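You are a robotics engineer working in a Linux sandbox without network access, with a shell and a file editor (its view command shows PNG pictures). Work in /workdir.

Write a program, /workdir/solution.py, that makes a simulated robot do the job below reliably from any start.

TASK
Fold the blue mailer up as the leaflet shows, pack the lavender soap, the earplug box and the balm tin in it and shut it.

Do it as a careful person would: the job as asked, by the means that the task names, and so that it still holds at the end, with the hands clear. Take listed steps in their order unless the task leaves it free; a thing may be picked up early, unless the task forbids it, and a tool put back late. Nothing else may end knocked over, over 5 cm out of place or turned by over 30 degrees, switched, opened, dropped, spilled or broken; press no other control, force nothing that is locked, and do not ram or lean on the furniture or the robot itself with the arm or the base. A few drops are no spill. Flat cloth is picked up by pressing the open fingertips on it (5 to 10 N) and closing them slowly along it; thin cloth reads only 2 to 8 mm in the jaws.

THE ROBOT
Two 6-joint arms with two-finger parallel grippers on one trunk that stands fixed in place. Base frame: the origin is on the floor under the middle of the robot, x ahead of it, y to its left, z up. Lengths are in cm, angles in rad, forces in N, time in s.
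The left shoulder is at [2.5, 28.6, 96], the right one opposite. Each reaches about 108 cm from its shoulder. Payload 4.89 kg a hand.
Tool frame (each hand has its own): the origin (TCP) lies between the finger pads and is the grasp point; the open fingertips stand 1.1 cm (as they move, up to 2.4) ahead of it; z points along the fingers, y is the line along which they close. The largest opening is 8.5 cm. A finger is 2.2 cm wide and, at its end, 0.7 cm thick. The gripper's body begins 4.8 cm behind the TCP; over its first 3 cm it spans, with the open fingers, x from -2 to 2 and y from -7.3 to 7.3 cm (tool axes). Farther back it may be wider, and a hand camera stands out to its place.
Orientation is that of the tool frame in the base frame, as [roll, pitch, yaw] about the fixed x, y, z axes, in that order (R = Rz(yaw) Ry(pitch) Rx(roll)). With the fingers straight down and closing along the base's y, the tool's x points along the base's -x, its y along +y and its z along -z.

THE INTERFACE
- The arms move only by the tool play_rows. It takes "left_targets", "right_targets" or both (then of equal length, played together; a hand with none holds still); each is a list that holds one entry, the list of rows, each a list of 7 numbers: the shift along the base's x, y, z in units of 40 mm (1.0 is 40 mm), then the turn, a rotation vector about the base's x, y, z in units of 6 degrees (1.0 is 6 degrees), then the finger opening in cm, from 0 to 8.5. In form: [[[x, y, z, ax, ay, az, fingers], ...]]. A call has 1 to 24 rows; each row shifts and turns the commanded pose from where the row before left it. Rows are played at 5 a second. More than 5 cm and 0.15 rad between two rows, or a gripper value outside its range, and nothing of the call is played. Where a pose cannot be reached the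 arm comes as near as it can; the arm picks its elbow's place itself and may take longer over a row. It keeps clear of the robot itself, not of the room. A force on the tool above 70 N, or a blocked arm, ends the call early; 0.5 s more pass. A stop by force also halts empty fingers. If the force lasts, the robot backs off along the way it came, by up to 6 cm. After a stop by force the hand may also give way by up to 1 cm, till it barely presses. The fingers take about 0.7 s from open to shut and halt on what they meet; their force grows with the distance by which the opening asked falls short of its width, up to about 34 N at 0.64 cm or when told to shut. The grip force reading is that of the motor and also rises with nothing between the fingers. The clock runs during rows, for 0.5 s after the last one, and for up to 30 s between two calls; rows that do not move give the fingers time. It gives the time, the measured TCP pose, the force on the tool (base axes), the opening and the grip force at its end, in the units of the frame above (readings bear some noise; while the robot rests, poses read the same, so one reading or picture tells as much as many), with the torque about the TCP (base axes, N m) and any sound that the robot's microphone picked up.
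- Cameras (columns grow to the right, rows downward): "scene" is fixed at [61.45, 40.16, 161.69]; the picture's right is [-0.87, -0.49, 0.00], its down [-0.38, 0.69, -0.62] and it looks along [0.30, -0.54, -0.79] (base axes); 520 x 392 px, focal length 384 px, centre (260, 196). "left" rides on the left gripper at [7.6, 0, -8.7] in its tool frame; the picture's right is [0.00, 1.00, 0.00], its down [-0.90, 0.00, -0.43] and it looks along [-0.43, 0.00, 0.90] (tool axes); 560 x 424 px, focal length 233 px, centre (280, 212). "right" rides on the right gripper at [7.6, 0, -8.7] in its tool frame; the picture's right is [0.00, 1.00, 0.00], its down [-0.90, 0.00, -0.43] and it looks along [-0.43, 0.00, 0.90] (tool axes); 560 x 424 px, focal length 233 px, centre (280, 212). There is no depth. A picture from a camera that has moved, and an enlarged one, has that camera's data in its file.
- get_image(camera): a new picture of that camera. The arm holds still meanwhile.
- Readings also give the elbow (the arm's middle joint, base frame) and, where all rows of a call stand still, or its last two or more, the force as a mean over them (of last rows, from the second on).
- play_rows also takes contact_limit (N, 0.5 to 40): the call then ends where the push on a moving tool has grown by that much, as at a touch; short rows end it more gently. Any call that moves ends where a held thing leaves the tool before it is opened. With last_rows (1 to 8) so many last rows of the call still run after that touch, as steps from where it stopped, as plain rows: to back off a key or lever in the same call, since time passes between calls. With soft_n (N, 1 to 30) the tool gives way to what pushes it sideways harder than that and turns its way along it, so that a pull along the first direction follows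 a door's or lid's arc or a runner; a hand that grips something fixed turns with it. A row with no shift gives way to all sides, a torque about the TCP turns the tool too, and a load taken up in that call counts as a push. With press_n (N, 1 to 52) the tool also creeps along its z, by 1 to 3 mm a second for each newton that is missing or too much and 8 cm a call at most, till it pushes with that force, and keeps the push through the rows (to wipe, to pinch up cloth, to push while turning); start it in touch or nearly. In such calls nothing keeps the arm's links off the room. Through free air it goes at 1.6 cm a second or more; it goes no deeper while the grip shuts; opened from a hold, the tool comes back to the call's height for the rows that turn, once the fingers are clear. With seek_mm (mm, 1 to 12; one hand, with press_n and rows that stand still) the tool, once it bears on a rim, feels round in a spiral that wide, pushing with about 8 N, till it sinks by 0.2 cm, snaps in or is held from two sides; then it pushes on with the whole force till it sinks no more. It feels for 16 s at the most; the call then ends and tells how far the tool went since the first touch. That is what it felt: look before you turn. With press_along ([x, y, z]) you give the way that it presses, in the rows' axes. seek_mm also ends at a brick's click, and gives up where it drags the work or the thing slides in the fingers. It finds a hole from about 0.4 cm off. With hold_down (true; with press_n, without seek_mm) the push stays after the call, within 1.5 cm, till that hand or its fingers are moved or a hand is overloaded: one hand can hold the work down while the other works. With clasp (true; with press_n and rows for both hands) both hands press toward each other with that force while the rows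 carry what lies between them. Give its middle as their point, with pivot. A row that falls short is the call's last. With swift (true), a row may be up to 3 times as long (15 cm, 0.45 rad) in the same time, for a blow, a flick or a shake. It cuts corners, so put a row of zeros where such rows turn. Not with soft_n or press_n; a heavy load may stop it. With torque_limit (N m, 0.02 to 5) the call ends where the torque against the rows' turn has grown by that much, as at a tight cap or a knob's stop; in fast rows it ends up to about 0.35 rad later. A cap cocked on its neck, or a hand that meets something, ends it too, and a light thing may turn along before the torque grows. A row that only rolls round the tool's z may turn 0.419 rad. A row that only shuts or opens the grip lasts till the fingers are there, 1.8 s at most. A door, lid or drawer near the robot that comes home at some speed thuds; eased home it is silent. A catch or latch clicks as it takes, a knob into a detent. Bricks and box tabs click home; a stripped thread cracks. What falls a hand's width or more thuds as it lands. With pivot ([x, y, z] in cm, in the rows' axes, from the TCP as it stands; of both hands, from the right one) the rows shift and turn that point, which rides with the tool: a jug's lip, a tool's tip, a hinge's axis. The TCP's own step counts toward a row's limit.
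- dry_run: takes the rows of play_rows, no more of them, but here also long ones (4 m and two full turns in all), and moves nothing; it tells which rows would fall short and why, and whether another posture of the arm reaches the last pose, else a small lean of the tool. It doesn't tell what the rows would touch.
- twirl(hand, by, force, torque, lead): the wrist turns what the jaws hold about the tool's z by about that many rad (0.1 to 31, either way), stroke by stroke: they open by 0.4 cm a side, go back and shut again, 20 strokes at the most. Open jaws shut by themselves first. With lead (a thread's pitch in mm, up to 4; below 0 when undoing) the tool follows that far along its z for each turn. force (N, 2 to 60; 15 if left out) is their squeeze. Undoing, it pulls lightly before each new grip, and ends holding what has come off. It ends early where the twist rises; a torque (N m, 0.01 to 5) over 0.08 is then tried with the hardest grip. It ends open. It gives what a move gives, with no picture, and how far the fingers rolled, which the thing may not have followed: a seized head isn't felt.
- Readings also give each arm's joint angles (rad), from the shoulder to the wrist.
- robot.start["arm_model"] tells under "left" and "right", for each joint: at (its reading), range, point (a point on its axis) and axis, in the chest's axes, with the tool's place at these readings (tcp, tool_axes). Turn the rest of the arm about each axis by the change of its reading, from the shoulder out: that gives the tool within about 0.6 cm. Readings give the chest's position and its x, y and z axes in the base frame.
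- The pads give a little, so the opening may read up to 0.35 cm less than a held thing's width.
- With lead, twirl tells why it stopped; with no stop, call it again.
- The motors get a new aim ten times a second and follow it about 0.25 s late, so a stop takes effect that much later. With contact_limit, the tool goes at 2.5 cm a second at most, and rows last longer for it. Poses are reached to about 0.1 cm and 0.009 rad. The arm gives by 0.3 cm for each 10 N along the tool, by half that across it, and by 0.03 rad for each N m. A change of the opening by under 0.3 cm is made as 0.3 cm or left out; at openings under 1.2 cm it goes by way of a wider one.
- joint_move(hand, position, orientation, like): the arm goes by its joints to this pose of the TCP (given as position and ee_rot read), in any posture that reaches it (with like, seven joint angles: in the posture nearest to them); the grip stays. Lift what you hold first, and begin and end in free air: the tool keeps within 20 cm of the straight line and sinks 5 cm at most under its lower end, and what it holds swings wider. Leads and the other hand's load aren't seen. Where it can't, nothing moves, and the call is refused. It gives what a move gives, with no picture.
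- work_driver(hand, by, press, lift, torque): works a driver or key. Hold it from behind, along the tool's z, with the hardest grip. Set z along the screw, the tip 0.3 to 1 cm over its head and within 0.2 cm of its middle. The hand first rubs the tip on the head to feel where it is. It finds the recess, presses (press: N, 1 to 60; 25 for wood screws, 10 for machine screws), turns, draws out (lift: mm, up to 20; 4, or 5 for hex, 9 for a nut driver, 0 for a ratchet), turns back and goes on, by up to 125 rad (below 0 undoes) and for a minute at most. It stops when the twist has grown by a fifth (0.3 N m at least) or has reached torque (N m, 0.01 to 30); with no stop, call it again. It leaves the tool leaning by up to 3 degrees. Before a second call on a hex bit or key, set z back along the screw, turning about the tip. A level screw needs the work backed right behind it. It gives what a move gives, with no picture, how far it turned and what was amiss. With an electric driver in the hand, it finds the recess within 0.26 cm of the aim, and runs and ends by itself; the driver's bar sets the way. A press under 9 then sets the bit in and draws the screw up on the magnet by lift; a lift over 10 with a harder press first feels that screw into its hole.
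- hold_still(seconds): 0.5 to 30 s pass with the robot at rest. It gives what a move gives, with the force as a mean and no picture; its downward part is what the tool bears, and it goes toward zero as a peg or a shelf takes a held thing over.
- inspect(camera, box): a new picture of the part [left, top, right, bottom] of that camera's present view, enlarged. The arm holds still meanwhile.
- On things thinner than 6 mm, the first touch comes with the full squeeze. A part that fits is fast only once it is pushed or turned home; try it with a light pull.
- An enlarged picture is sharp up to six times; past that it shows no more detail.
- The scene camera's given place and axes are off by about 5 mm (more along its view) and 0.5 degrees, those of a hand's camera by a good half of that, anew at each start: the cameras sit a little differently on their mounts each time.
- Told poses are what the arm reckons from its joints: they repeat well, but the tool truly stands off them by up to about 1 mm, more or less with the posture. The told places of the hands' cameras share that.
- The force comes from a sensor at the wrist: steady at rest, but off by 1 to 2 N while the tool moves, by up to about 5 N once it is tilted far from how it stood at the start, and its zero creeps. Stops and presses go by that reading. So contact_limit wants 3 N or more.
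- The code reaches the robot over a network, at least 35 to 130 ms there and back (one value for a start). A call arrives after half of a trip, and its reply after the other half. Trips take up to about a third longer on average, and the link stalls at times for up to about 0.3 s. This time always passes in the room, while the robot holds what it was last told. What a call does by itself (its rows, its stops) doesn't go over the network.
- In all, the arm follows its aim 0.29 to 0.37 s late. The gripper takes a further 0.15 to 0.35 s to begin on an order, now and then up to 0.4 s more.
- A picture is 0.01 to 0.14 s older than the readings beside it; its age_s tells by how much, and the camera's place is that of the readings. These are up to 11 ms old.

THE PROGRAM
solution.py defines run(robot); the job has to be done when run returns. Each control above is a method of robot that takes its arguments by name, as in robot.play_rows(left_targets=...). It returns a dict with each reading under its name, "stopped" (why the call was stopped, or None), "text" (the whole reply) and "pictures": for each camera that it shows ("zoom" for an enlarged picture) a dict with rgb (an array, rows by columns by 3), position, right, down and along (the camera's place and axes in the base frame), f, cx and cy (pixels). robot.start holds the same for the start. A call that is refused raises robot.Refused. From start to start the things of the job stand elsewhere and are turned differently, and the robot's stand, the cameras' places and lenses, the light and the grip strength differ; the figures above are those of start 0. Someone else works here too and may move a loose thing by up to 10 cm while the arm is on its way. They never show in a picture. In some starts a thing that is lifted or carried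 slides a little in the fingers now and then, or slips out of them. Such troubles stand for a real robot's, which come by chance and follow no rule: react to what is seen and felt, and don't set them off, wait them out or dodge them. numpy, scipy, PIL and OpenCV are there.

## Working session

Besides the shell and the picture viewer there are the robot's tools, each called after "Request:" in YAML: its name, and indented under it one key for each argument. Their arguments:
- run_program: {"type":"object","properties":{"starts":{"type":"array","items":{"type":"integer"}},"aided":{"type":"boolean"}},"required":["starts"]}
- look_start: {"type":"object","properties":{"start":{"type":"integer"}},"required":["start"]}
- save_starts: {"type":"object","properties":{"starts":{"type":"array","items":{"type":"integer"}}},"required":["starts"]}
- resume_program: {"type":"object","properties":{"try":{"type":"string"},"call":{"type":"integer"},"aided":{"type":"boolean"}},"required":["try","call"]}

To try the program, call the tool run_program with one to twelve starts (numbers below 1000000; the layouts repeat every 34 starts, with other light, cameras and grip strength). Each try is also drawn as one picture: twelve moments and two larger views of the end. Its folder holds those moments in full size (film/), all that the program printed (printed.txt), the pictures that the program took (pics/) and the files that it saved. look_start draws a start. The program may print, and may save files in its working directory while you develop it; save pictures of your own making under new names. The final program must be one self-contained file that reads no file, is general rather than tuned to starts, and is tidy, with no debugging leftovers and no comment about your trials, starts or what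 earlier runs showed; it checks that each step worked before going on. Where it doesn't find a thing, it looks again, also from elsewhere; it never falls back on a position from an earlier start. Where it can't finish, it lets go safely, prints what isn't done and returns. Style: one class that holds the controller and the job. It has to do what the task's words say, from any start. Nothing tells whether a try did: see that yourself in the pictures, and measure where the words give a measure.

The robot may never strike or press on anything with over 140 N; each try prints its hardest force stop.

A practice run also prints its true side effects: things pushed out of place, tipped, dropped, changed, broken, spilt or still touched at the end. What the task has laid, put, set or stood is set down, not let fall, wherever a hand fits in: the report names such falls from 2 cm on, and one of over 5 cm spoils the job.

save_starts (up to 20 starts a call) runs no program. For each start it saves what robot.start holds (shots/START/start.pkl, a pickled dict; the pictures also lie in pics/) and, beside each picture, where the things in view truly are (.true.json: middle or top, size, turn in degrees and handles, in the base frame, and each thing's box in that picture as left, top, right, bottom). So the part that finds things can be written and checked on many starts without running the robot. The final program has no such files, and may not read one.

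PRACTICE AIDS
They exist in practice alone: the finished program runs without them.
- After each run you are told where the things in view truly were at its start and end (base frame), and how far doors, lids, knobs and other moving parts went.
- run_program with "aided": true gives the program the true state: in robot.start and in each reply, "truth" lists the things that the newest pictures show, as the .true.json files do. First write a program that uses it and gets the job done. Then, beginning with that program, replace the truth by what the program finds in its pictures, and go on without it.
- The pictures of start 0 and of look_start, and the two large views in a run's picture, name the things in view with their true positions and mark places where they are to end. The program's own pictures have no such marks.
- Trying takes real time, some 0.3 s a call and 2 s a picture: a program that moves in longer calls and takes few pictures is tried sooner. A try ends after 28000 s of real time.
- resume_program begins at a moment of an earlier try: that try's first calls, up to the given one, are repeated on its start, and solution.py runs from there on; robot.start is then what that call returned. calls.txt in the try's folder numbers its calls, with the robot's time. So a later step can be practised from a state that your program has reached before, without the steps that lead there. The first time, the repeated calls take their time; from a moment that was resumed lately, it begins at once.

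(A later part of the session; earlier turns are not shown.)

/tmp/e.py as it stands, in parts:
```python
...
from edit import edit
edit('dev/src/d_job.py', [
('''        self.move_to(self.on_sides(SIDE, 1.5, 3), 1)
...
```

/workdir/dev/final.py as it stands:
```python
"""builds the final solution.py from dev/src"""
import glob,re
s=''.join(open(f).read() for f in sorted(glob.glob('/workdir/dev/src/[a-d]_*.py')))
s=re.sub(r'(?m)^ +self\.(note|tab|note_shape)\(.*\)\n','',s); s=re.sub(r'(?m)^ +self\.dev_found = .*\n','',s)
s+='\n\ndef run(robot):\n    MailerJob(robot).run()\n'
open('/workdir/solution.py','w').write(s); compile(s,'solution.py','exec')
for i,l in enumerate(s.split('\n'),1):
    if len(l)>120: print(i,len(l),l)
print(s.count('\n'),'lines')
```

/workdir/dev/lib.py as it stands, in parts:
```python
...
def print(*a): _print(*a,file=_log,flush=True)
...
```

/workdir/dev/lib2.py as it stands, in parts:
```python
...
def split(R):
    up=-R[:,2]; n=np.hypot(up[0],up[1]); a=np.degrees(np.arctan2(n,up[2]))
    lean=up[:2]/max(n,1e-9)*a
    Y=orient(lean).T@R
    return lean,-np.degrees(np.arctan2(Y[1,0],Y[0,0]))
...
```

```bash
cd /workdir && cat dev/src/a_head.py
```

```text
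"""Folds the blue mailer, packs the soap, the earplug box and the balm tin in it and shuts it.

Lengths are in cm, angles in degrees. The mailer's frame has its origin on the table under the middle
of the base: u runs from the front wall to the back wall, v to the left, z up. A hand's pose is
(position of the TCP, rotation, opening) in the robot's base frame.

The blank is folded with its front overhanging the table's edge, where a finger can get under the card.
The card springs back, so each crease is bent well past the angle at which it is to stay.
"""
import itertools
import re
from collections import namedtuple
from functools import partial

import cv2
import numpy as np
from scipy.optimize import least_squares
from scipy.spatial.distance import cdist
from scipy.spatial.transform import Rotation

SIDE = {"left": 1, "right": -1}
OTHER = {"left": "right", "right": "left"}
ENDS = {"front wall": -1, "back wall": 1}
UP = np.array([0.0, 0.0, 1.0])
FINGERS_DOWN = np.diag([-1.0, 1.0, -1.0])
OPEN = 8.5
TRIES = 4  # of each step

TABLE_HEIGHT = 74.0
CARD = 0.3
WALL_HEIGHT = 7.9
FOLDING_INSET = 2.9  # of the base's middle from the table's edge
PACKING_INSET = 8.0
MAT = 10.0  # the side of a square under each of the goods that covers its mat
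MAT_HEIGHT = 0.9

WOOD = np.array([1.19, 1.0, 0.75])  # the table's colour in white light

# In the order of packing. Each has a white label on top, in a border that is as much greener than grey as
# its tint tells. Its own colour lies between two hues and over a saturation.
GOODS = {
    "lavender soap": {"size": (7.0, 4.8, 1.8), "label": (6.1, 4.0), "round": False,
                      "tint": -0.25, "colour": (240, 310, 0.15)},
    "earplug box": {"size": (5.6, 3.6, 1.7), "label": (4.9, 2.95), "round": False,
                    "tint": 0.02, "colour": (12, 31, 0.42)},
    "balm tin": {"size": (4.3, 4.3, 1.7), "label": (3.45, 3.45), "round": True,
                 "tint": 0.22, "colour": (80, 160, 0.2)},
}
RESTS = (0, 0, 0), (180, 0, 0), (90, 0, 0), (0, 90, 0)  # turns to lie face up or down, or to stand on a side or an end

Sighting = namedtuple("Sighting", "place extent top")  # its x, y and yaw, its size as it rests, its top's height


def blank_panels():
    """Gives each panel of the flat blank: its parent, a point on its crease, the way out and its outline."""
    def whole(half):
        return half + [(u, -v) for u, v in reversed(half)]

    def strip(near, far, half_near, half_far):
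        return [(-half_near, near), (half_near, near), (half_far, far), (-half_far, far)]

    ear = [(5.45, 8.05), (12.6, 8.05), (12.5, 10.3), (11.1, 12.75), (5.9, 12.75), (5.5, 12.4)]
    wing = [(13.1, 7.3), (22.2, 7.3), (19.85, 14.05), (17.4, 14.05), (15.8, 12.6), (14.8, 11.5), (13.8, 9.9),
            (13.3, 8.6)]
    panels = {
        "base": (None, (0, 0), (1, 0), whole([(-5.15, 8.3), (5.15, 8.3)])),
        "front wall": ("base", (-5.15, 0), (-1, 0),
                       whole([(-11.85, 0.3), (-12.3, 0.9), (-12.85, 1.05), (-12.85, 8.05), (-5.15, 8.05)])),
        "back wall": ("base", (5.15, 0), (1, 0), whole([(5.15, 8.05), (12.9, 8.05)])),
        "lid": ("back wall", (12.9, 0), (1, 0), whole([(12.9, 7.3), (22.85, 7.3)])),
        "flap": ("lid", (22.85, 0), (1, 0),
                 whole([(22.85, 6.8), (27.6, 6.8), (28.7, 6.47), (29.62, 5.55), (29.95, 4.4)])),
    }
    for side, k in SIDE.items():
        for name, parent, crease, outline in [
            ("front ear", "front wall", 8.05, [(-u, v) for u, v in ear]),
            ("back ear", "back wall", 8.05, ear),
            ("wing", "lid", 7.3, wing),
            ("outer wall", "base", 8.3, strip(8.3, 16.1, 5.3, 5.3)),
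            ("wall top", f"{side} outer wall", 16.1, strip(16.1, 16.7, 4.95, 4.95)),
            ("inner wall", f"{side} wall top", 16.7, strip(16.7, 24.25, 4.95, 4.6)),
        ]:
            panels[f"{side} {name}"] = (parent, (0, k * crease), (0, k), [(u, k * v) for u, v in outline])
    return panels


PANELS = blank_panels()
SIDE_PANELS = ("outer wall", "wall top", "inner wall", "front ear", "back ear")


def blank_samples():
    """Gives the corners, points along the outer rims and points within the faces, as rows (panel, u, v, ...).

    A rim's row also holds the way out of its panel."""
    corners, rims, faces = [], [], []
    for index, (parent, _, away, outline) in enumerate(PANELS.values()):
        outline = np.float32(outline)
        sense = np.sign(cv2.contourArea(outline, oriented=True))
        corners += [(index, *corner) for corner in outline]
        for a, b in zip(outline, np.roll(outline, -1, axis=0)):
            length = np.linalg.norm(b - a)
            out = sense * np.array([b[1] - a[1], a[0] - b[0]]) / length
            count = 0 if parent and out @ away < -0.999 else int(length / 0.7)
            rims += [(index, *(a + (b - a) * (i + 0.5) / count), *out) for i in range(count)]
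        grid = [np.arange(low + 0.8, high, 2.0) for low, high in zip(outline.min(0), outline.max(0))]
        faces += [(index, u, v) for u, v in itertools.product(*grid)
                  if cv2.pointPolygonTest(outline, (float(u), float(v)), False) > 0]
    return np.array(corners), np.array(rims), np.array(faces)


CORNERS, RIMS, FACES = blank_samples()


def vec(*values):
    return np.array(values, float)


def unit(vector):
    return np.asarray(vector, float) / np.linalg.norm(vector)


def sind(angle):
    return np.sin(np.radians(angle))


def cosd(angle):
    return np.cos(np.radians(angle))


def wrap(angle, period=360):
    return (angle + period / 2) % period - period / 2


def span(start, end, count):
    """Gives even steps from start, which is left out, to end."""
    return np.linspace(start, end, count + 1)[1:]


def turned(rotation_vector):
    return Rotation.from_rotvec(rotation_vector, degrees=True).as_matrix()


def turn_between(before, after):
    return Rotation.from_matrix(after @ before.T).as_rotvec(degrees=True)


def orient(lean=(0, 0), yaw=0):
    """Gives the rotation of a hand whose body leans toward +x and +y; at yaw 0 its camera faces the robot."""
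    return turned([-lean[1], lean[0], 0]) @ turned(yaw * UP) @ FINGERS_DOWN


def lean_and_yaw(rotation):
    body = -rotation[:, 2]
    level = max(np.hypot(body[0], body[1]), 1e-9)
    lean = body[:2] / level * np.degrees(np.arctan2(level, body[2]))
    rest = orient(lean).T @ rotation
    return lean, -np.degrees(np.arctan2(rest[1, 0], rest[0, 0]))


def lowered(pose, depth):
    return pose[0] - depth * UP, *pose[1:]


def finger_reach(opening):
    """Gives how far the fingertips stand ahead of the TCP."""
    return np.sqrt(5.75 ** 2 - (opening / 2 - 0.57) ** 2) - 3.32


def box_gap(points, place, size):
    """Gives how near points come to a rectangle of that size at an x, y and yaw; below 0 if within it."""
    beyond = np.abs((points - place[:2]) @ turned(place[2] * UP)[:2, :2]) - vec(*size[:2]) / 2
    return np.min(np.linalg.norm(np.maximum(beyond, 0), axis=1) + np.minimum(beyond.max(axis=1), 0))


def arm_posture(hand, position, rotation):
    """Gives the places of the arm's joints for a pose, the yaw that they add up to and whether it is in easy reach."""
    k = SIDE[hand]
    shoulder, z = vec(6, 42 * k, 96), rotation[:, 2]
    wrist = position - 24.2 * z
    x, y, _ = wrist - shoulder
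    heading = np.degrees(np.arctan2(y, x) + np.arcsin(13.4 * k / np.hypot(x, y)))
    ahead, across = vec(cosd(heading), sind(heading), 0), vec(-sind(heading), cosd(heading), 0)
    link = unit(np.cross(z, across))
    knuckle = wrist - 10 * link
    out, up = (knuckle - shoulder) @ ahead, knuckle[2] - shoulder[2]
    bend = np.arccos(np.clip((out ** 2 + up ** 2 - 42.5 ** 2 - 39.2 ** 2) / (2 * 42.5 * 39.2), -1, 1))
    lift = np.arctan2(out, up) - np.arctan2(39.2 * np.sin(bend), 42.5 + 39.2 * np.cos(bend))
    elbow = shoulder + 42.5 * (np.sin(lift) * ahead + np.cos(lift) * UP)
    roll = np.degrees(np.arctan2(-rotation[:, 0] @ np.cross(z, link), -rotation[:, 0] @ link))
    easy = np.hypot(out, up) < 81.4 and bend < 2.66 and knuckle[0] > 22.5 and abs(z @ across) < 0.97 and abs(roll) < 172
    aside = 13.4 * k * across
    return {"forearm": [wrist, knuckle, knuckle + aside, elbow], "upper arm": [shoulder - aside, elbow - aside],
            "yaw": heading - roll, "easy": easy}


def arm_spheres(hand, pose):
    """Gives rows (x, y, z, radius) that cover the fingers (the first ten), the hand and the arm."""
    position, rotation, opening = pose
    tip, half = finger_reach(opening), opening / 2
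    finger = [(half + 0.4, tip - 0.9, 1.1), (half + 0.7, tip - 2.6, 1.3), (half + 1.2, tip - 4.5, 1.7),
              (3 + half / 2, -4.2, 2), (4.6, -6.3, 2.2)]
    body = [(0, -8.5, 4), (0, -12, 4.4), (0, -16, 4.4), (0, -20, 4.8),
            (8, -9.2, 2.2), (5, -11, 1.5), (-4.5, -10.5, 2.2)]
    spheres = np.array([(0, k * y, z, r) for k in (1, -1) for y, z, r in finger] + [(x, 0, z, r) for x, z, r in body])
    spheres[:, :3] = position + spheres[:, :3] @ rotation.T
    posture = arm_posture(hand, position, rotation)
    joints = posture["forearm"]
    forearm = [(*(a + (b - a) * i / count), 5 if i else 5.8)
               for a, b, count in zip(joints, joints[1:], (2, 2, 7)) for i in range(count)]
    upper_arm = [(*point, 8) for point in np.linspace(*posture["upper arm"], 8)]
    return np.vstack([spheres, forearm, upper_arm])


def sphere_gap(these, those):
    return np.min(cdist(these[:, :3], those[:, :3]) - these[:, 3:] - those[:, 3])


def project(picture, points):
    """Gives the columns and rows at which points show in a picture."""
    local = (points - picture["position"]) @ picture["axes"]
    depth = np.maximum(local[..., 2:], 1e-3)
    return picture["f"] * local[..., :2] / depth + picture["centre"]


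def on_level(picture, pixels, z):
    """Gives the x and y at which pixels' rays meet a level plane."""
    rays = np.c_[(pixels - picture["centre"]) / picture["f"], np.ones(len(pixels))] @ picture["axes"].T
    return picture["position"][:2] + rays[:, :2] * (z - picture["position"][2]) / np.minimum(rays[:, 2:], -1e-3)


def sample(image, pixels, outside=0.0):
    """Gives an image's values at an array (m, n, 2) of places between its pixels."""
    pixels = np.float32(np.clip(pixels, -1e4, 1e4))
    return cv2.remap(image, pixels[..., 0], pixels[..., 1], cv2.INTER_LINEAR, borderValue=outside)


def panel_frames(place, table, angles):
    """Gives the rotations and shifts that take each panel from the flat blank to the base frame."""
    frames = {None: (turned(place[2] * UP), vec(place[0], place[1], table + CARD / 2))}
    for (name, (parent, crease, out, _)), angle in zip(PANELS.items(), angles):
        rotation, shift = frames[parent]
        crease, out = vec(*crease, 0), vec(*out, 0)
        along = vec(out[1], -out[0], 0)
        fold = (np.outer(along, along) + np.outer(cosd(angle) * out + sind(angle) * UP, out)
                + np.outer(cosd(angle) * UP - sind(angle) * out, UP))
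        frames[name] = (rotation @ fold, shift + rotation @ (crease - fold @ crease))
    return tuple(np.array([frames[name][i] for name in PANELS]) for i in (0, 1))


def panel_points(frames, samples, eye):
    """Gives where rows (panel, u, v) lie, each on the face of its panel that is turned to the eye."""
    rotations, shifts = (part[samples[:, 0].astype(int)] for part in frames)
    points = shifts + rotations[:, :, 0] * samples[:, 1:2] + rotations[:, :, 1] * samples[:, 2:3]
    normals = rotations[:, :, 2]
    return points + normals * CARD / 2 * np.sign(np.sum((eye - points) * normals, axis=1, keepdims=True))


def good_surface(good, rest):
    """Gives points about the middle of one of the goods, turned to a rest, their normals and their looks.

    A point's looks tell how much it counts that it has the good's own colour, is white, or is anything but
    white. The tin is bare metal below its lid, which looks white as far as it faces upward."""
    half, rows = vec(*good["size"]) / 2, []
    cells = [(np.arange(count) + 0.5) / count * 2 - 1 for count in np.round(half / 0.26)]
    for axis, sign in itertools.product(range(3), (-1, 1)):
        for cell in itertools.product(*cells[:axis], [sign], *cells[axis + 1:]):
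            point, normal = cell * half, sign * np.eye(3)[axis]
            label = cell[2] == 1 and np.all(2 * np.abs(point[:2]) < good["label"])
            if good["round"]:
                point[:2] *= np.abs(point[:2]).max() / np.hypot(*point[:2])
                normal = normal if axis == 2 else point * (1, 1, 0) / half
            point, normal = turned(rest) @ point, turned(rest) @ normal
            if cell[2] > 0 or not good["round"]:
                rows.append((*point, *normal, not label, 0.6 * label, 0))
            elif normal[2] > 0.5:
                rows.append((*point, *normal, 0, 1, 0))
                if axis == 2 and max(np.abs(cell[:2])) > 0.85:
                    rows.append((*point * (1.45, 1.45, 1), *normal, 0, 0, 4))
    return np.hsplit(np.array(rows), (3, 6))


def match_surface(views, surface, places, z):
    """Gives, for each x, y and yaw, how much of a surface at that height shows as it should, and what share that is."""
    points, normals, looks = surface
    axes, scores, wholes = turned(places[:, 2:] * UP), 0, 1e-9
    for picture, likeness in views:
        eyes = np.einsum("hi,hij->hj", picture["position"] - np.insert(places[:, :2], 2, z, axis=1), axes)
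        local = np.float32(points - eyes[:, None]) @ np.float32(axes.transpose(0, 2, 1) @ picture["axes"])
        seen = sample(likeness, picture["f"] * local[..., :2] / np.maximum(local[..., 2:], 1) + picture["centre"])
        areas = np.maximum(eyes @ normals.T - np.sum(points * normals, axis=1), 0)
        areas /= np.linalg.norm(eyes, axis=1, keepdims=True) ** 3
        evidence = areas * np.sum(seen * looks, axis=2)
        scores, wholes = scores + evidence.sum(axis=1), wholes + np.abs(evidence).sum(axis=1)
    return scores, scores / wholes


def silhouette(picture, frames):
    mask = np.zeros(picture["card"].shape, np.float32)
    points = panel_points(frames, CORNERS, picture["position"])
    ahead = (points - picture["position"]) @ picture["axes"][:, 2] > 1
    pixels = project(picture, points)
    for index in range(len(PANELS)):
        own = CORNERS[:, 0] == index
        if ahead[own].all():
            cv2.fillPoly(mask, [np.int32(pixels[own] * 8)], 1.0, shift=3)
    return mask
```

```bash
cd /workdir && sed -i "s#edit('dev/src/d_job.py'#edit('d_job.py'#" /tmp/e.py && python3 /tmp/e.py && python3 dev/final.py && wc -l solution.py; awk 'length>120' solution.py; python3 -m pyflakes solution.py; grep -n "note\|dev_\|tab(" solution.py; tail -5 solution.py; ls runs | grep -E "^05[24]"; python3 - <<'EOF'
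import os
t=[int(d.split('start')[1]) for d in os.listdir('/workdir/runs') if d[:3] in('052','054') and 'start' in d]
c=sorted({x%34 for x in t}); print(c, [x for x in range(34) if x not in c])
EOF
```

```text
1558 lines
1558 solution.py
        print("The mailer is folded, packed and shut.")


def run(robot):
    MailerJob(robot).run()
052_start232
052_start234
052_start235
052_start236
052_start347
052_start350
052_start351
052_start355
052_start361
052_start363
052_start369
052_start373
054_start408
054_start411
054_start412
054_start414
054_start417
054_start418
054_start421
054_start424
054_start426
054_start428
054_start431
054_start433
[0, 3, 4, 6, 7, 9, 10, 11, 13, 15, 16, 18, 20, 21, 23, 25, 28, 29, 30, 31, 32, 33] [1, 2, 5, 8, 12, 14, 17, 19, 22, 24, 26, 27]
python3.13: No module named pyflakes
```

```bash
cd /workdir && cp solution.py dev/final_063.py && cp -r dev/src dev/src_063
```

```text
(no output)
```

Request:
run_program:
  starts: [545,546,549,552,556,558,561,563,566,568,570,571]

```text
start 545: the program ran to its end; ended at 653 s after 302 calls; force stops 0; side effects: none; picture: runs/063_start545/film.png
truly, at the start (base frame, cm): blue mailer middle [71.5, -6.0, 74.1], turned -98.0 degrees; lavender soap middle [77.3, 30.8, 75.8], turned 96.0 degrees; blue mailer inside top [71.9, -6.1, 74.3], turned -98.0 degrees; earplug box middle [68.6, 29.8, 75.7], turned 96.0 degrees; balm tin middle [87.3, -30.5, 75.7], turned -105.0 degrees; blue mailer right front ear middle [61.3, -14.9, 74.1], turned to -0.0 degrees (shut 90.0, open 0.0); blue mailer right wall top middle [69.2, -22.2, 74.1], turned to 0.0 degrees (shut 90.0, open 0.0); blue mailer right inner wall middle [68.6, -26.3, 74.1], turned to 0.0 degrees (shut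 90.0, open 0.0); blue mailer right outer wall middle [69.8, -18.1, 74.1], turned to -0.0 degrees (shut 90.0, open 0.0); long cork mat middle [73.2, 30.3, 74.4], turned -174.0 degrees; blue mailer left front ear middle [64.2, 5.4, 74.1], turned to -0.0 degrees (shut 90.0, open 0.0); blue mailer front wall middle [62.7, -4.7, 74.1], turned to 0.0 degrees (shut 90.0, open 0.0); blue mailer left inner wall middle [74.5, 14.2, 74.2], turned to -0.0 degrees (shut 90.0, open 0.0); blue mailer left wall top middle [73.9, 10.2, 74.2], turned to 0.0 degrees (shut 90.0, open 0.0); blue mailer left outer wall middle [73.3, 6.1, 74.2], turned to 0.0 degrees (shut 90.0, open 0.0); blue mailer right back ear middle [78.8, -17.5, 74.1], turned to -0.0 degrees (shut 90.0, open 0.0)
truly, at the end (base frame, cm): blue mailer right wall top middle [64.8, -12.1, 81.8], turned to 92.0 degrees (shut 90.0, open 0.0); blue mailer left wall top middle [64.8, 3.9, 81.9], turned to 89.8 degrees (shut 90.0, open 0.0); long cork mat middle [73.2, 30.3, 74.4], turned -173.0 degrees; blue mailer right outer wall middle [64.7, -12.5, 78.0], turned to 89.7 degrees (shut 90.0, open 0.0); blue mailer left outer wall middle [64.8, 4.3, 78.0], turned to 89.7 degrees (shut 90.0, open 0.0); blue mailer right lid wing middle [64.9, -11.2, 79.0], turned to 91.8 degrees (shut 90.0, open 0.0); blue mailer left lid wing middle [65.0, 3.0, 79.0], turned to 91.0 degrees (shut 90.0, open 0.0); blue mailer right inner wall middle [64.8, -11.7, 78.1], turned to 87.4 degrees (shut 90.0, open 0.0); blue mailer left inner wall middle [64.8, 3.5, 78.1], turned to 89.7 degrees (shut 90.0, open 0.0); blue mailer lid middle [64.8, -4.1, 81.8], turned to 89.6 degrees (shut 90.0, open 0.0); small cork mat middle [87.3, -30.5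, 74.4], turned -15.0 degrees; blue mailer front wall middle [59.6, -4.1, 78.0], turned to 89.4 degrees (shut 90.0, open 0.0); blue mailer back wall middle [69.9, -4.1, 78.0], turned to 90.8 degrees (shut 90.0, open 0.0)
truly, parts that move: blue mailer right front ear turns from 90 (shut) to 0 (open) degrees: -0 at the start, -1.5 to 172 on the way, 89.5 at the end; blue mailer right wall top turns from 90 (shut) to 0 (open) degrees: 0 at the start, 0 to 98.8 on the way, 92 at the end; blue mailer right inner wall turns from 90 (shut) to 0 (open) degrees: 0 at the start, 0 to 110.7 on the way, 87.4 at the end; blue mailer right outer wall turns from 90 (shut) to 0 (open) degrees: -0 at the start, -0 to 90.4 on the way, 89.7 at the end; blue mailer left front ear turns from 90 (shut) to 0 (open) degrees: -0 at the start, -1.5 to 164.5 on the way, 89.8 at the end; blue mailer front wall turns from 90 (shut) to 0 (open) degrees: 0 at the start, -6.7 to 135.2 on the way, 89.4 at the end; blue mailer left inner wall turns from 90 (shut) to 0 (open) degrees: -0 at the start, -0 to 110.1 on the way, 89.7 at the end; blue mailer left wall top turns from 90 (shut) to 0 (open) degrees: 0 at the start, 0 to 98.6 on the way, 89.8 at the end
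The mailer is folded, packed and shut.

start 546: the program ran to its end; ended at 702 s after 342 calls; force stops 0; side effects: none; picture: runs/063_start546/film.png
truly, at the start (base frame, cm): blue mailer middle [72.2, -11.5, 74.1], turned -84.0 degrees; lavender soap middle [85.2, 29.3, 75.8], turned 154.0 degrees; blue mailer inside top [72.6, -11.4, 74.3], turned -84.0 degrees; earplug box middle [81.3, 21.4, 75.7], turned 154.0 degrees; balm tin middle [70.8, -44.2, 75.7], turned 177.0 degrees; small cork mat middle [70.8, -44.2, 74.4], turned -93.0 degrees; blue mailer right inner wall middle [74.4, -31.8, 74.1], turned to 0.0 degrees (shut 90.0, open 0.0); blue mailer right front ear middle [64.5, -22.6, 74.1], turned to -0.0 degrees (shut 90.0, open 0.0); blue mailer right wall top middle [74.0, -27.8, 74.1], turned to 0.0 degrees (shut 90.0, open 0.0); blue mailer right outer wall middle [73.5, -23.6, 74.1], turned to -0.0 degrees (shut 90.0, open 0.0); blue mailer front wall middle [63.3, -12.4, 74.1], turned to 0.0 degrees (shut 90.0, open 0.0); blue mailer left inner wall middle [70.0, 8.9, 74.2], turned to -0.0 degrees (shut 90.0, open 0.0); blue mailer right back ear middle [82.1, -20.7, 74.1], turned to -0.0 degrees (shut 90.0, open 0.0); blue mailer left wall top middle [70.4, 4.8, 74.2], turned to 0.0 degrees (shut 90.0, open 0.0); long cork mat middle [83.3, 25.5, 74.4], turned -116.0 degrees; blue mailer left front ear middle [62.3, -2.2, 74.1], turned to -0.0 degrees (shut 90.0, open 0.0)
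truly, at the end (base frame, cm): blue mailer right wall top middle [64.5, -12.0, 81.8], turned to 91.8 degrees (shut 90.0, open 0.0); blue mailer left wall top middle [65.0, 4.1, 81.8], turned to 91.3 degrees (shut 90.0, open 0.0); small cork mat middle [70.8, -44.2, 74.4], turned -93.0 degrees; blue mailer right outer wall middle [64.5, -12.3, 78.0], turned to 89.7 degrees (shut 90.0, open 0.0); blue mailer left outer wall middle [65.0, 4.4, 78.0], turned to 89.7 degrees (shut 90.0, open 0.0); blue mailer right lid wing middle [64.8, -11.0, 78.8], turned to 92.3 degrees (shut 90.0, open 0.0); blue mailer left lid wing middle [65.2, 3.2, 78.8], turned to 91.8 degrees (shut 90.0, open 0.0); blue mailer right inner wall middle [64.5, -11.6, 78.1], turned to 87.7 degrees (shut 90.0, open 0.0); blue mailer left inner wall middle [64.9, 3.7, 78.1], turned to 88.2 degrees (shut 90.0, open 0.0); long cork mat middle [83.3, 25.5, 74.4], turned -116.0 degrees; blue mailer lid middle [64.7, -3.9, 81.7], turned to 91.2 degrees (shut 90.0, open 0.0); blue mailer front wall middle [59.5, -3.8, 78.0], turned to 89.3 degrees (shut 90.0, open 0.0); blue mailer back wall middle [69.8, -4.1, 78.0], turned to 91.0 degrees (shut 90.0, open 0.0)
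truly, parts that move: blue mailer right inner wall turns from 90 (shut) to 0 (open) degrees: 0 at the start, 0 to 110.1 on the way, 87.7 at the end; blue mailer right front ear turns from 90 (shut) to 0 (open) degrees: -0 at the start, -2.4 to 172 on the way, 89.5 at the end; blue mailer right wall top turns from 90 (shut) to 0 (open) degrees: 0 at the start, 0 to 98.8 on the way, 91.8 at the end; blue mailer right outer wall turns from 90 (shut) to 0 (open) degrees: -0 at the start, -0 to 90.3 on the way, 89.7 at the end; blue mailer front wall turns from 90 (shut) to 0 (open) degrees: 0 at the start, -6.8 to 135.8 on the way, 89.3 at the end; blue mailer left inner wall turns from 90 (shut) to 0 (open) degrees: -0 at the start, -0 to 109.4 on the way, 88.2 at the end; blue mailer right back ear turns from 90 (shut) to 0 (open) degrees: -0 at the start, -1.7 to 167.3 on the way, 89.5 at the end; blue mailer left wall top turns from 90 (shut) to 0 (open) degrees: 0 at the start, 0 to 99.5 on the way, 91.3 at the end
Couldn't pack the lavender soap: the lavender soap has slipped out.
The mailer is folded, packed and shut.

start 549: the program ran to its end; ended at 637 s after 300 calls; force stops 0; side effects: none; picture: runs/063_start549/film.png
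truly, at the start (base frame, cm): blue mailer middle [72.2, -3.7, 74.1], turned -68.0 degrees; lavender soap middle [75.3, 27.6, 75.8], turned 26.0 degrees; blue mailer inside top [72.6, -3.5, 74.3], turned -68.0 degrees; earplug box middle [71.5, 35.5, 75.7], turned 26.0 degrees; balm tin middle [80.3, -38.3, 75.7], turned 48.0 degrees; blue mailer right inner wall middle [80.0, -22.6, 74.1], turned to 0.0 degrees (shut 90.0, open 0.0); blue mailer right front ear middle [67.9, -16.6, 74.1], turned to -0.0 degrees (shut 90.0, open 0.0); blue mailer right wall top middle [78.4, -18.9, 74.1], turned to 0.0 degrees (shut 90.0, open 0.0); blue mailer right outer wall middle [76.8, -15.0, 74.1], turned to -0.0 degrees (shut 90.0, open 0.0); small cork mat middle [80.3, -38.3, 74.4], turned 138.0 degrees; long cork mat middle [73.4, 31.4, 74.4], turned 116.0 degrees; blue mailer front wall middle [63.9, -7.1, 74.1], turned to 0.0 degrees (shut 90.0, open 0.0); blue mailer right back ear middle [84.3, -9.9, 74.1], turned to -0.0 degrees (shut 90.0, open 0.0); blue mailer left inner wall middle [64.5, 15.3, 74.2], turned to -0.0 degrees (shut 90.0, open 0.0); blue mailer left wall top middle [66.0, 11.5, 74.2], turned to 0.0 degrees (shut 90.0, open 0.0); blue mailer back wall middle [80.6, -0.3, 74.1], turned to -0.0 degrees (shut 90.0, open 0.0)
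truly, at the end (base frame, cm): blue mailer right wall top middle [65.3, -12.7, 81.8], turned to 91.7 degrees (shut 90.0, open 0.0); blue mailer left wall top middle [65.0, 3.3, 81.8], turned to 92.1 degrees (shut 90.0, open 0.0); long cork mat middle [73.4, 31.4, 74.4], turned 116.0 degrees; blue mailer right outer wall middle [65.3, -13.0, 78.0], turned to 89.7 degrees (shut 90.0, open 0.0); blue mailer right lid wing middle [65.5, -11.9, 78.9], turned to 90.1 degrees (shut 90.0, open 0.0); blue mailer left outer wall middle [65.0, 3.7, 78.0], turned to 89.7 degrees (shut 90.0, open 0.0); blue mailer right inner wall middle [65.3, -12.3, 78.1], turned to 87.8 degrees (shut 90.0, open 0.0); blue mailer left lid wing middle [65.3, 2.5, 78.9], turned to 91.0 degrees (shut 90.0, open 0.0); blue mailer left inner wall middle [65.0, 3.0, 78.1], turned to 87.4 degrees (shut 90.0, open 0.0); small cork mat middle [80.3, -38.3, 74.4], turned 138.0 degrees; blue mailer lid middle [65.2, -4.7, 81.7], turned to 90.7 degrees (shut 90.0, open 0.0); blue mailer front wall middle [60.0, -4.8, 78.0], turned to 89.3 degrees (shut 90.0, open 0.0); blue mailer back wall middle [70.2, -4.6, 78.0], turned to 91.0 degrees (shut 90.0, open 0.0)
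truly, parts that move: blue mailer right inner wall turns from 90 (shut) to 0 (open) degrees: 0 at the start, 0 to 100.8 on the way, 87.8 at the end; blue mailer right front ear turns from 90 (shut) to 0 (open) degrees: -0 at the start, -0 to 172 on the way, 89.5 at the end; blue mailer right wall top turns from 90 (shut) to 0 (open) degrees: 0 at the start, 0 to 98.7 on the way, 91.7 at the end; blue mailer right outer wall turns from 90 (shut) to 0 (open) degrees: -0 at the start, -0 to 90.4 on the way, 89.7 at the end; blue mailer front wall turns from 90 (shut) to 0 (open) degrees: 0 at the start, -6.4 to 133.7 on the way, 89.3 at the end; blue mailer right back ear turns from 90 (shut) to 0 (open) degrees: -0 at the start, -2.2 to 164.2 on the way, 89.5 at the end; blue mailer left inner wall turns from 90 (shut) to 0 (open) degrees: -0 at the start, -0 to 109.5 on the way, 87.4 at the end; blue mailer left wall top turns from 90 (shut) to 0 (open) degrees: 0 at the start, 0 to 99.7 on the way, 92.1 at the end
The mailer is folded, packed and shut.

start 552: the program ran to its end; ended at 653 s after 300 calls; force stops 0; side effects: none; picture: runs/063_start552/film.png
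truly, at the start (base frame, cm): blue mailer middle [71.5, -20.1, 74.1], turned -79.0 degrees; lavender soap middle [81.4, 19.5, 75.8], turned 143.0 degrees; blue mailer inside top [71.9, -20.0, 74.3], turned -79.0 degrees; earplug box middle [76.2, 12.4, 75.7], turned 143.0 degrees; balm tin middle [92.5, -50.2, 75.7], turned 2.0 degrees; blue mailer right front ear middle [64.7, -31.8, 74.1], turned to -0.0 degrees (shut 90.0, open 0.0); blue mailer front wall middle [62.7, -21.7, 74.1], turned to -0.0 degrees (shut 90.0, open 0.0); blue mailer left inner wall middle [67.7, 0.0, 74.2], turned to -0.0 degrees (shut 90.0, open 0.0); blue mailer left wall top middle [68.5, -4.0, 74.2], turned to 0.0 degrees (shut 90.0, open 0.0); blue mailer right outer wall middle [73.7, -32.1, 74.1], turned to -0.0 degrees (shut 90.0, open 0.0); blue mailer left front ear middle [60.9, -11.6, 74.1], turned to -0.0 degrees (shut 90.0, open 0.0); long cork mat middle [78.9, 16.1, 74.4], turned -127.0 degrees; blue mailer right wall top middle [74.5, -36.2, 74.1], turned to 0.0 degrees (shut 90.0, open 0.0); blue mailer left outer wall middle [69.3, -8.1, 74.2], turned to 0.0 degrees (shut 90.0, open 0.0); blue mailer right inner wall middle [75.3, -40.2, 74.1], turned to 0.0 degrees (shut 90.0, open 0.0); blue mailer left back ear middle [78.3, -8.3, 74.1], turned to 0.0 degrees (shut 90.0, open 0.0)
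truly, at the end (base frame, cm): blue mailer right wall top middle [70.0, -20.5, 81.9], turned to 90.1 degrees (shut 90.0, open 0.0); blue mailer left wall top middle [69.9, -4.5, 81.8], turned to 90.7 degrees (shut 90.0, open 0.0); long cork mat middle [78.9, 16.1, 74.4], turned -127.0 degrees; blue mailer left outer wall middle [69.9, -4.1, 78.0], turned to 89.7 degrees (shut 90.0, open 0.0); blue mailer right outer wall middle [70.0, -20.8, 78.0], turned to 89.7 degrees (shut 90.0, open 0.0); blue mailer right lid wing middle [70.3, -19.7, 78.9], turned to 90.4 degrees (shut 90.0, open 0.0); blue mailer left lid wing middle [70.1, -5.3, 78.9], turned to 90.2 degrees (shut 90.0, open 0.0); blue mailer right inner wall middle [70.0, -20.1, 78.1], turned to 89.4 degrees (shut 90.0, open 0.0); blue mailer left inner wall middle [69.9, -4.8, 78.1], turned to 88.8 degrees (shut 90.0, open 0.0); blue mailer lid middle [70.0, -12.5, 81.7], turned to 90.3 degrees (shut 90.0, open 0.0); blue mailer front wall middle [64.8, -12.5, 78.0], turned to 89.5 degrees (shut 90.0, open 0.0); blue mailer back wall middle [75.0, -12.4, 78.0], turned to 90.8 degrees (shut 90.0, open 0.0); small cork mat middle [92.5, -50.2, 74.4], turned 92.0 degrees
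truly, parts that move: blue mailer right front ear turns from 90 (shut) to 0 (open) degrees: -0 at the start, -0.4 to 172 on the way, 89.5 at the end; blue mailer front wall turns from 90 (shut) to 0 (open) degrees: -0 at the start, -6.5 to 134.4 on the way, 89.5 at the end; blue mailer left inner wall turns from 90 (shut) to 0 (open) degrees: -0 at the start, -0 to 100.4 on the way, 88.8 at the end; blue mailer left wall top turns from 90 (shut) to 0 (open) degrees: 0 at the start, 0 to 98.1 on the way, 90.7 at the end; blue mailer right outer wall turns from 90 (shut) to 0 (open) degrees: -0 at the start, -0 to 90.4 on the way, 89.7 at the end; blue mailer left front ear turns from 90 (shut) to 0 (open) degrees: -0 at the start, -0.3 to 167.3 on the way, 89.8 at the end; blue mailer right wall top turns from 90 (shut) to 0 (open) degrees: 0 at the start, 0 to 99.1 on the way, 90.1 at the end; blue mailer left outer wall turns from 90 (shut) to 0 (open) degrees: 0 at the start, -0.1 to 90.3 on the way, 89.7 at the end
The mailer is folded, packed and shut.

start 556: the program ran to its end; ended at 706 s after 342 calls; force stops 0; side effects: none; picture: runs/063_start556/film.png
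truly, at the start (base frame, cm): blue mailer middle [74.0, -15.3, 74.1], turned -60.0 degrees; lavender soap middle [86.0, 18.9, 75.8], turned 135.0 degrees; blue mailer inside top [74.3, -15.1, 74.3], turned -60.0 degrees; earplug box middle [79.8, 12.7, 75.7], turned 135.0 degrees; balm tin middle [80.2, -53.5, 75.7], turned 134.0 degrees; blue mailer front wall middle [66.2, -19.7, 74.1], turned to 0.0 degrees (shut 90.0, open 0.0); blue mailer right front ear middle [71.3, -28.6, 74.1], turned to -0.0 degrees (shut 90.0, open 0.0); blue mailer left inner wall middle [63.9, 2.5, 74.2], turned to -0.0 degrees (shut 90.0, open 0.0); blue mailer left wall top middle [65.9, -1.0, 74.2], turned to 0.0 degrees (shut 90.0, open 0.0); blue mailer left front ear middle [61.2, -10.7, 74.1], turned to -0.0 degrees (shut 90.0, open 0.0); blue mailer left outer wall middle [68.0, -4.7, 74.2], turned to 0.0 degrees (shut 90.0, open 0.0); long cork mat middle [83.1, 15.9, 74.4], turned -135.0 degrees; blue mailer right outer wall middle [80.0, -25.9, 74.1], turned to -0.0 degrees (shut 90.0, open 0.0); blue mailer left back ear middle [76.6, -2.0, 74.1], turned to 0.0 degrees (shut 90.0, open 0.0); blue mailer right wall top middle [82.1, -29.6, 74.1], turned to 0.0 degrees (shut 90.0, open 0.0); blue mailer right inner wall middle [84.1, -33.1, 74.1], turned to 0.0 degrees (shut 90.0, open 0.0)
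truly, at the end (base frame, cm): blue mailer left wall top middle [69.9, -4.2, 81.9], turned to 90.0 degrees (shut 90.0, open 0.0); blue mailer right wall top middle [69.9, -20.2, 81.8], turned to 91.7 degrees (shut 90.0, open 0.0); blue mailer left outer wall middle [69.8, -3.8, 78.0], turned to 89.7 degrees (shut 90.0, open 0.0); long cork mat middle [83.0, 15.9, 74.4], turned -135.0 degrees; blue mailer right outer wall middle [69.9, -20.5, 78.0], turned to 89.7 degrees (shut 90.0, open 0.0); blue mailer left lid wing middle [70.1, -5.0, 78.9], turned to 90.3 degrees (shut 90.0, open 0.0); blue mailer right lid wing middle [70.1, -19.3, 78.9], turned to 90.7 degrees (shut 90.0, open 0.0); blue mailer left inner wall middle [69.9, -4.5, 78.1], turned to 89.5 degrees (shut 90.0, open 0.0); blue mailer right inner wall middle [69.9, -19.8, 78.1], turned to 87.8 degrees (shut 90.0, open 0.0); small cork mat middle [80.2, -53.5, 74.4], turned -136.0 degrees; blue mailer lid middle [69.9, -12.2, 81.7], turned to 90.2 degrees (shut 90.0, open 0.0); blue mailer front wall middle [64.7, -12.2, 78.0], turned to 89.3 degrees (shut 90.0, open 0.0); blue mailer back wall middle [75.0, -12.2, 78.0], turned to 91.0 degrees (shut 90.0, open 0.0)
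truly, parts that move: blue mailer front wall turns from 90 (shut) to 0 (open) degrees: 0 at the start, -6.4 to 134.1 on the way, 89.3 at the end; blue mailer right front ear turns from 90 (shut) to 0 (open) degrees: -0 at the start, -0 to 172 on the way, 89.5 at the end; blue mailer left inner wall turns from 90 (shut) to 0 (open) degrees: -0 at the start, -0 to 109.9 on the way, 89.5 at the end; blue mailer left wall top turns from 90 (shut) to 0 (open) degrees: 0 at the start, 0 to 98.9 on the way, 90 at the end; blue mailer left front ear turns from 90 (shut) to 0 (open) degrees: -0 at the start, -0 to 167.4 on the way, 90 at the end; blue mailer left outer wall turns from 90 (shut) to 0 (open) degrees: 0 at the start, 0 to 90.3 on the way, 89.7 at the end; blue mailer right outer wall turns from 90 (shut) to 0 (open) degrees: -0 at the start, -0 to 90.3 on the way, 89.7 at the end; blue mailer left back ear turns from 90 (shut) to 0 (open) degrees: 0 at the start, -2.1 to 165.9 on the way, 90 at the end
Couldn't pack the earplug box: the earplug box has slipped out.
The mailer is folded, packed and shut.

start 558: the program ran to its end; ended at 622 s after 287 calls; force stops 0; side effects: none; picture: runs/063_start558/film.png
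truly, at the start (base frame, cm): blue mailer middle [71.0, -6.0, 74.1], turned -93.0 degrees; lavender soap middle [79.7, 28.0, 75.8], turned -24.0 degrees; blue mailer inside top [71.4, -6.0, 74.3], turned -93.0 degrees; earplug box middle [83.2, 36.0, 75.7], turned -24.0 degrees; balm tin middle [81.7, -36.9, 75.7], turned -130.0 degrees; blue mailer right front ear middle [61.7, -15.8, 74.1], turned to -0.0 degrees (shut 90.0, open 0.0); blue mailer right wall top middle [70.2, -22.4, 74.1], turned to 0.0 degrees (shut 90.0, open 0.0); blue mailer right inner wall middle [70.0, -26.5, 74.1], turned to 0.0 degrees (shut 90.0, open 0.0); blue mailer right outer wall middle [70.4, -18.2, 74.1], turned to -0.0 degrees (shut 90.0, open 0.0); blue mailer front wall middle [62.0, -5.6, 74.1], turned to 0.0 degrees (shut 90.0, open 0.0); blue mailer left inner wall middle [72.0, 14.4, 74.2], turned to -0.0 degrees (shut 90.0, open 0.0); blue mailer left wall top middle [71.8, 10.4, 74.2], turned to 0.0 degrees (shut 90.0, open 0.0); blue mailer right back ear middle [79.3, -16.7, 74.1], turned to -0.0 degrees (shut 90.0, open 0.0); blue mailer left front ear middle [62.7, 4.7, 74.1], turned to -0.0 degrees (shut 90.0, open 0.0); long cork mat middle [81.4, 31.8, 74.4], turned 66.0 degrees; blue mailer left outer wall middle [71.6, 6.2, 74.2], turned to 0.0 degrees (shut 90.0, open 0.0)
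truly, at the end (base frame, cm): blue mailer right wall top middle [64.8, -12.4, 81.8], turned to 91.2 degrees (shut 90.0, open 0.0); blue mailer left wall top middle [64.9, 3.6, 81.8], turned to 91.4 degrees (shut 90.0, open 0.0); blue mailer right outer wall middle [64.8, -12.8, 78.0], turned to 89.7 degrees (shut 90.0, open 0.0); blue mailer left outer wall middle [64.9, 3.9, 78.0], turned to 89.7 degrees (shut 90.0, open 0.0); blue mailer right lid wing middle [65.0, -11.6, 78.9], turned to 90.8 degrees (shut 90.0, open 0.0); blue mailer left lid wing middle [65.1, 2.7, 78.9], turned to 91.2 degrees (shut 90.0, open 0.0); blue mailer right inner wall middle [64.8, -12.0, 78.1], turned to 88.3 degrees (shut 90.0, open 0.0); blue mailer left inner wall middle [64.9, 3.2, 78.1], turned to 88.1 degrees (shut 90.0, open 0.0); small cork mat middle [81.7, -36.9, 74.4], turned -40.0 degrees; long cork mat middle [81.4, 31.8, 74.4], turned 66.0 degrees; blue mailer lid middle [64.9, -4.4, 81.8], turned to 90.1 degrees (shut 90.0, open 0.0); blue mailer front wall middle [59.6, -4.4, 78.0], turned to 89.3 degrees (shut 90.0, open 0.0); blue mailer back wall middle [69.9, -4.4, 78.0], turned to 90.9 degrees (shut 90.0, open 0.0)
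truly, parts that move: blue mailer right front ear turns from 90 (shut) to 0 (open) degrees: -0 at the start, -0.2 to 172 on the way, 89.5 at the end; blue mailer right wall top turns from 90 (shut) to 0 (open) degrees: 0 at the start, 0 to 98.9 on the way, 91.2 at the end; blue mailer right inner wall turns from 90 (shut) to 0 (open) degrees: 0 at the start, 0 to 109.2 on the way, 88.3 at the end; blue mailer right outer wall turns from 90 (shut) to 0 (open) degrees: -0 at the start, -0 to 90.4 on the way, 89.7 at the end; blue mailer front wall turns from 90 (shut) to 0 (open) degrees: 0 at the start, -6.9 to 134.2 on the way, 89.3 at the end; blue mailer left inner wall turns from 90 (shut) to 0 (open) degrees: -0 at the start, -0 to 106.3 on the way, 88.1 at the end; blue mailer left wall top turns from 90 (shut) to 0 (open) degrees: 0 at the start, 0 to 99.3 on the way, 91.4 at the end; blue mailer right back ear turns from 90 (shut) to 0 (open) degrees: -0 at the start, -2.3 to 167.9 on the way, 89.5 at the end
The mailer is folded, packed and shut.

start 561: the program ran to its end; ended at 642 s after 298 calls; force stops 0; side effects: none; picture: runs/063_start561/film.png
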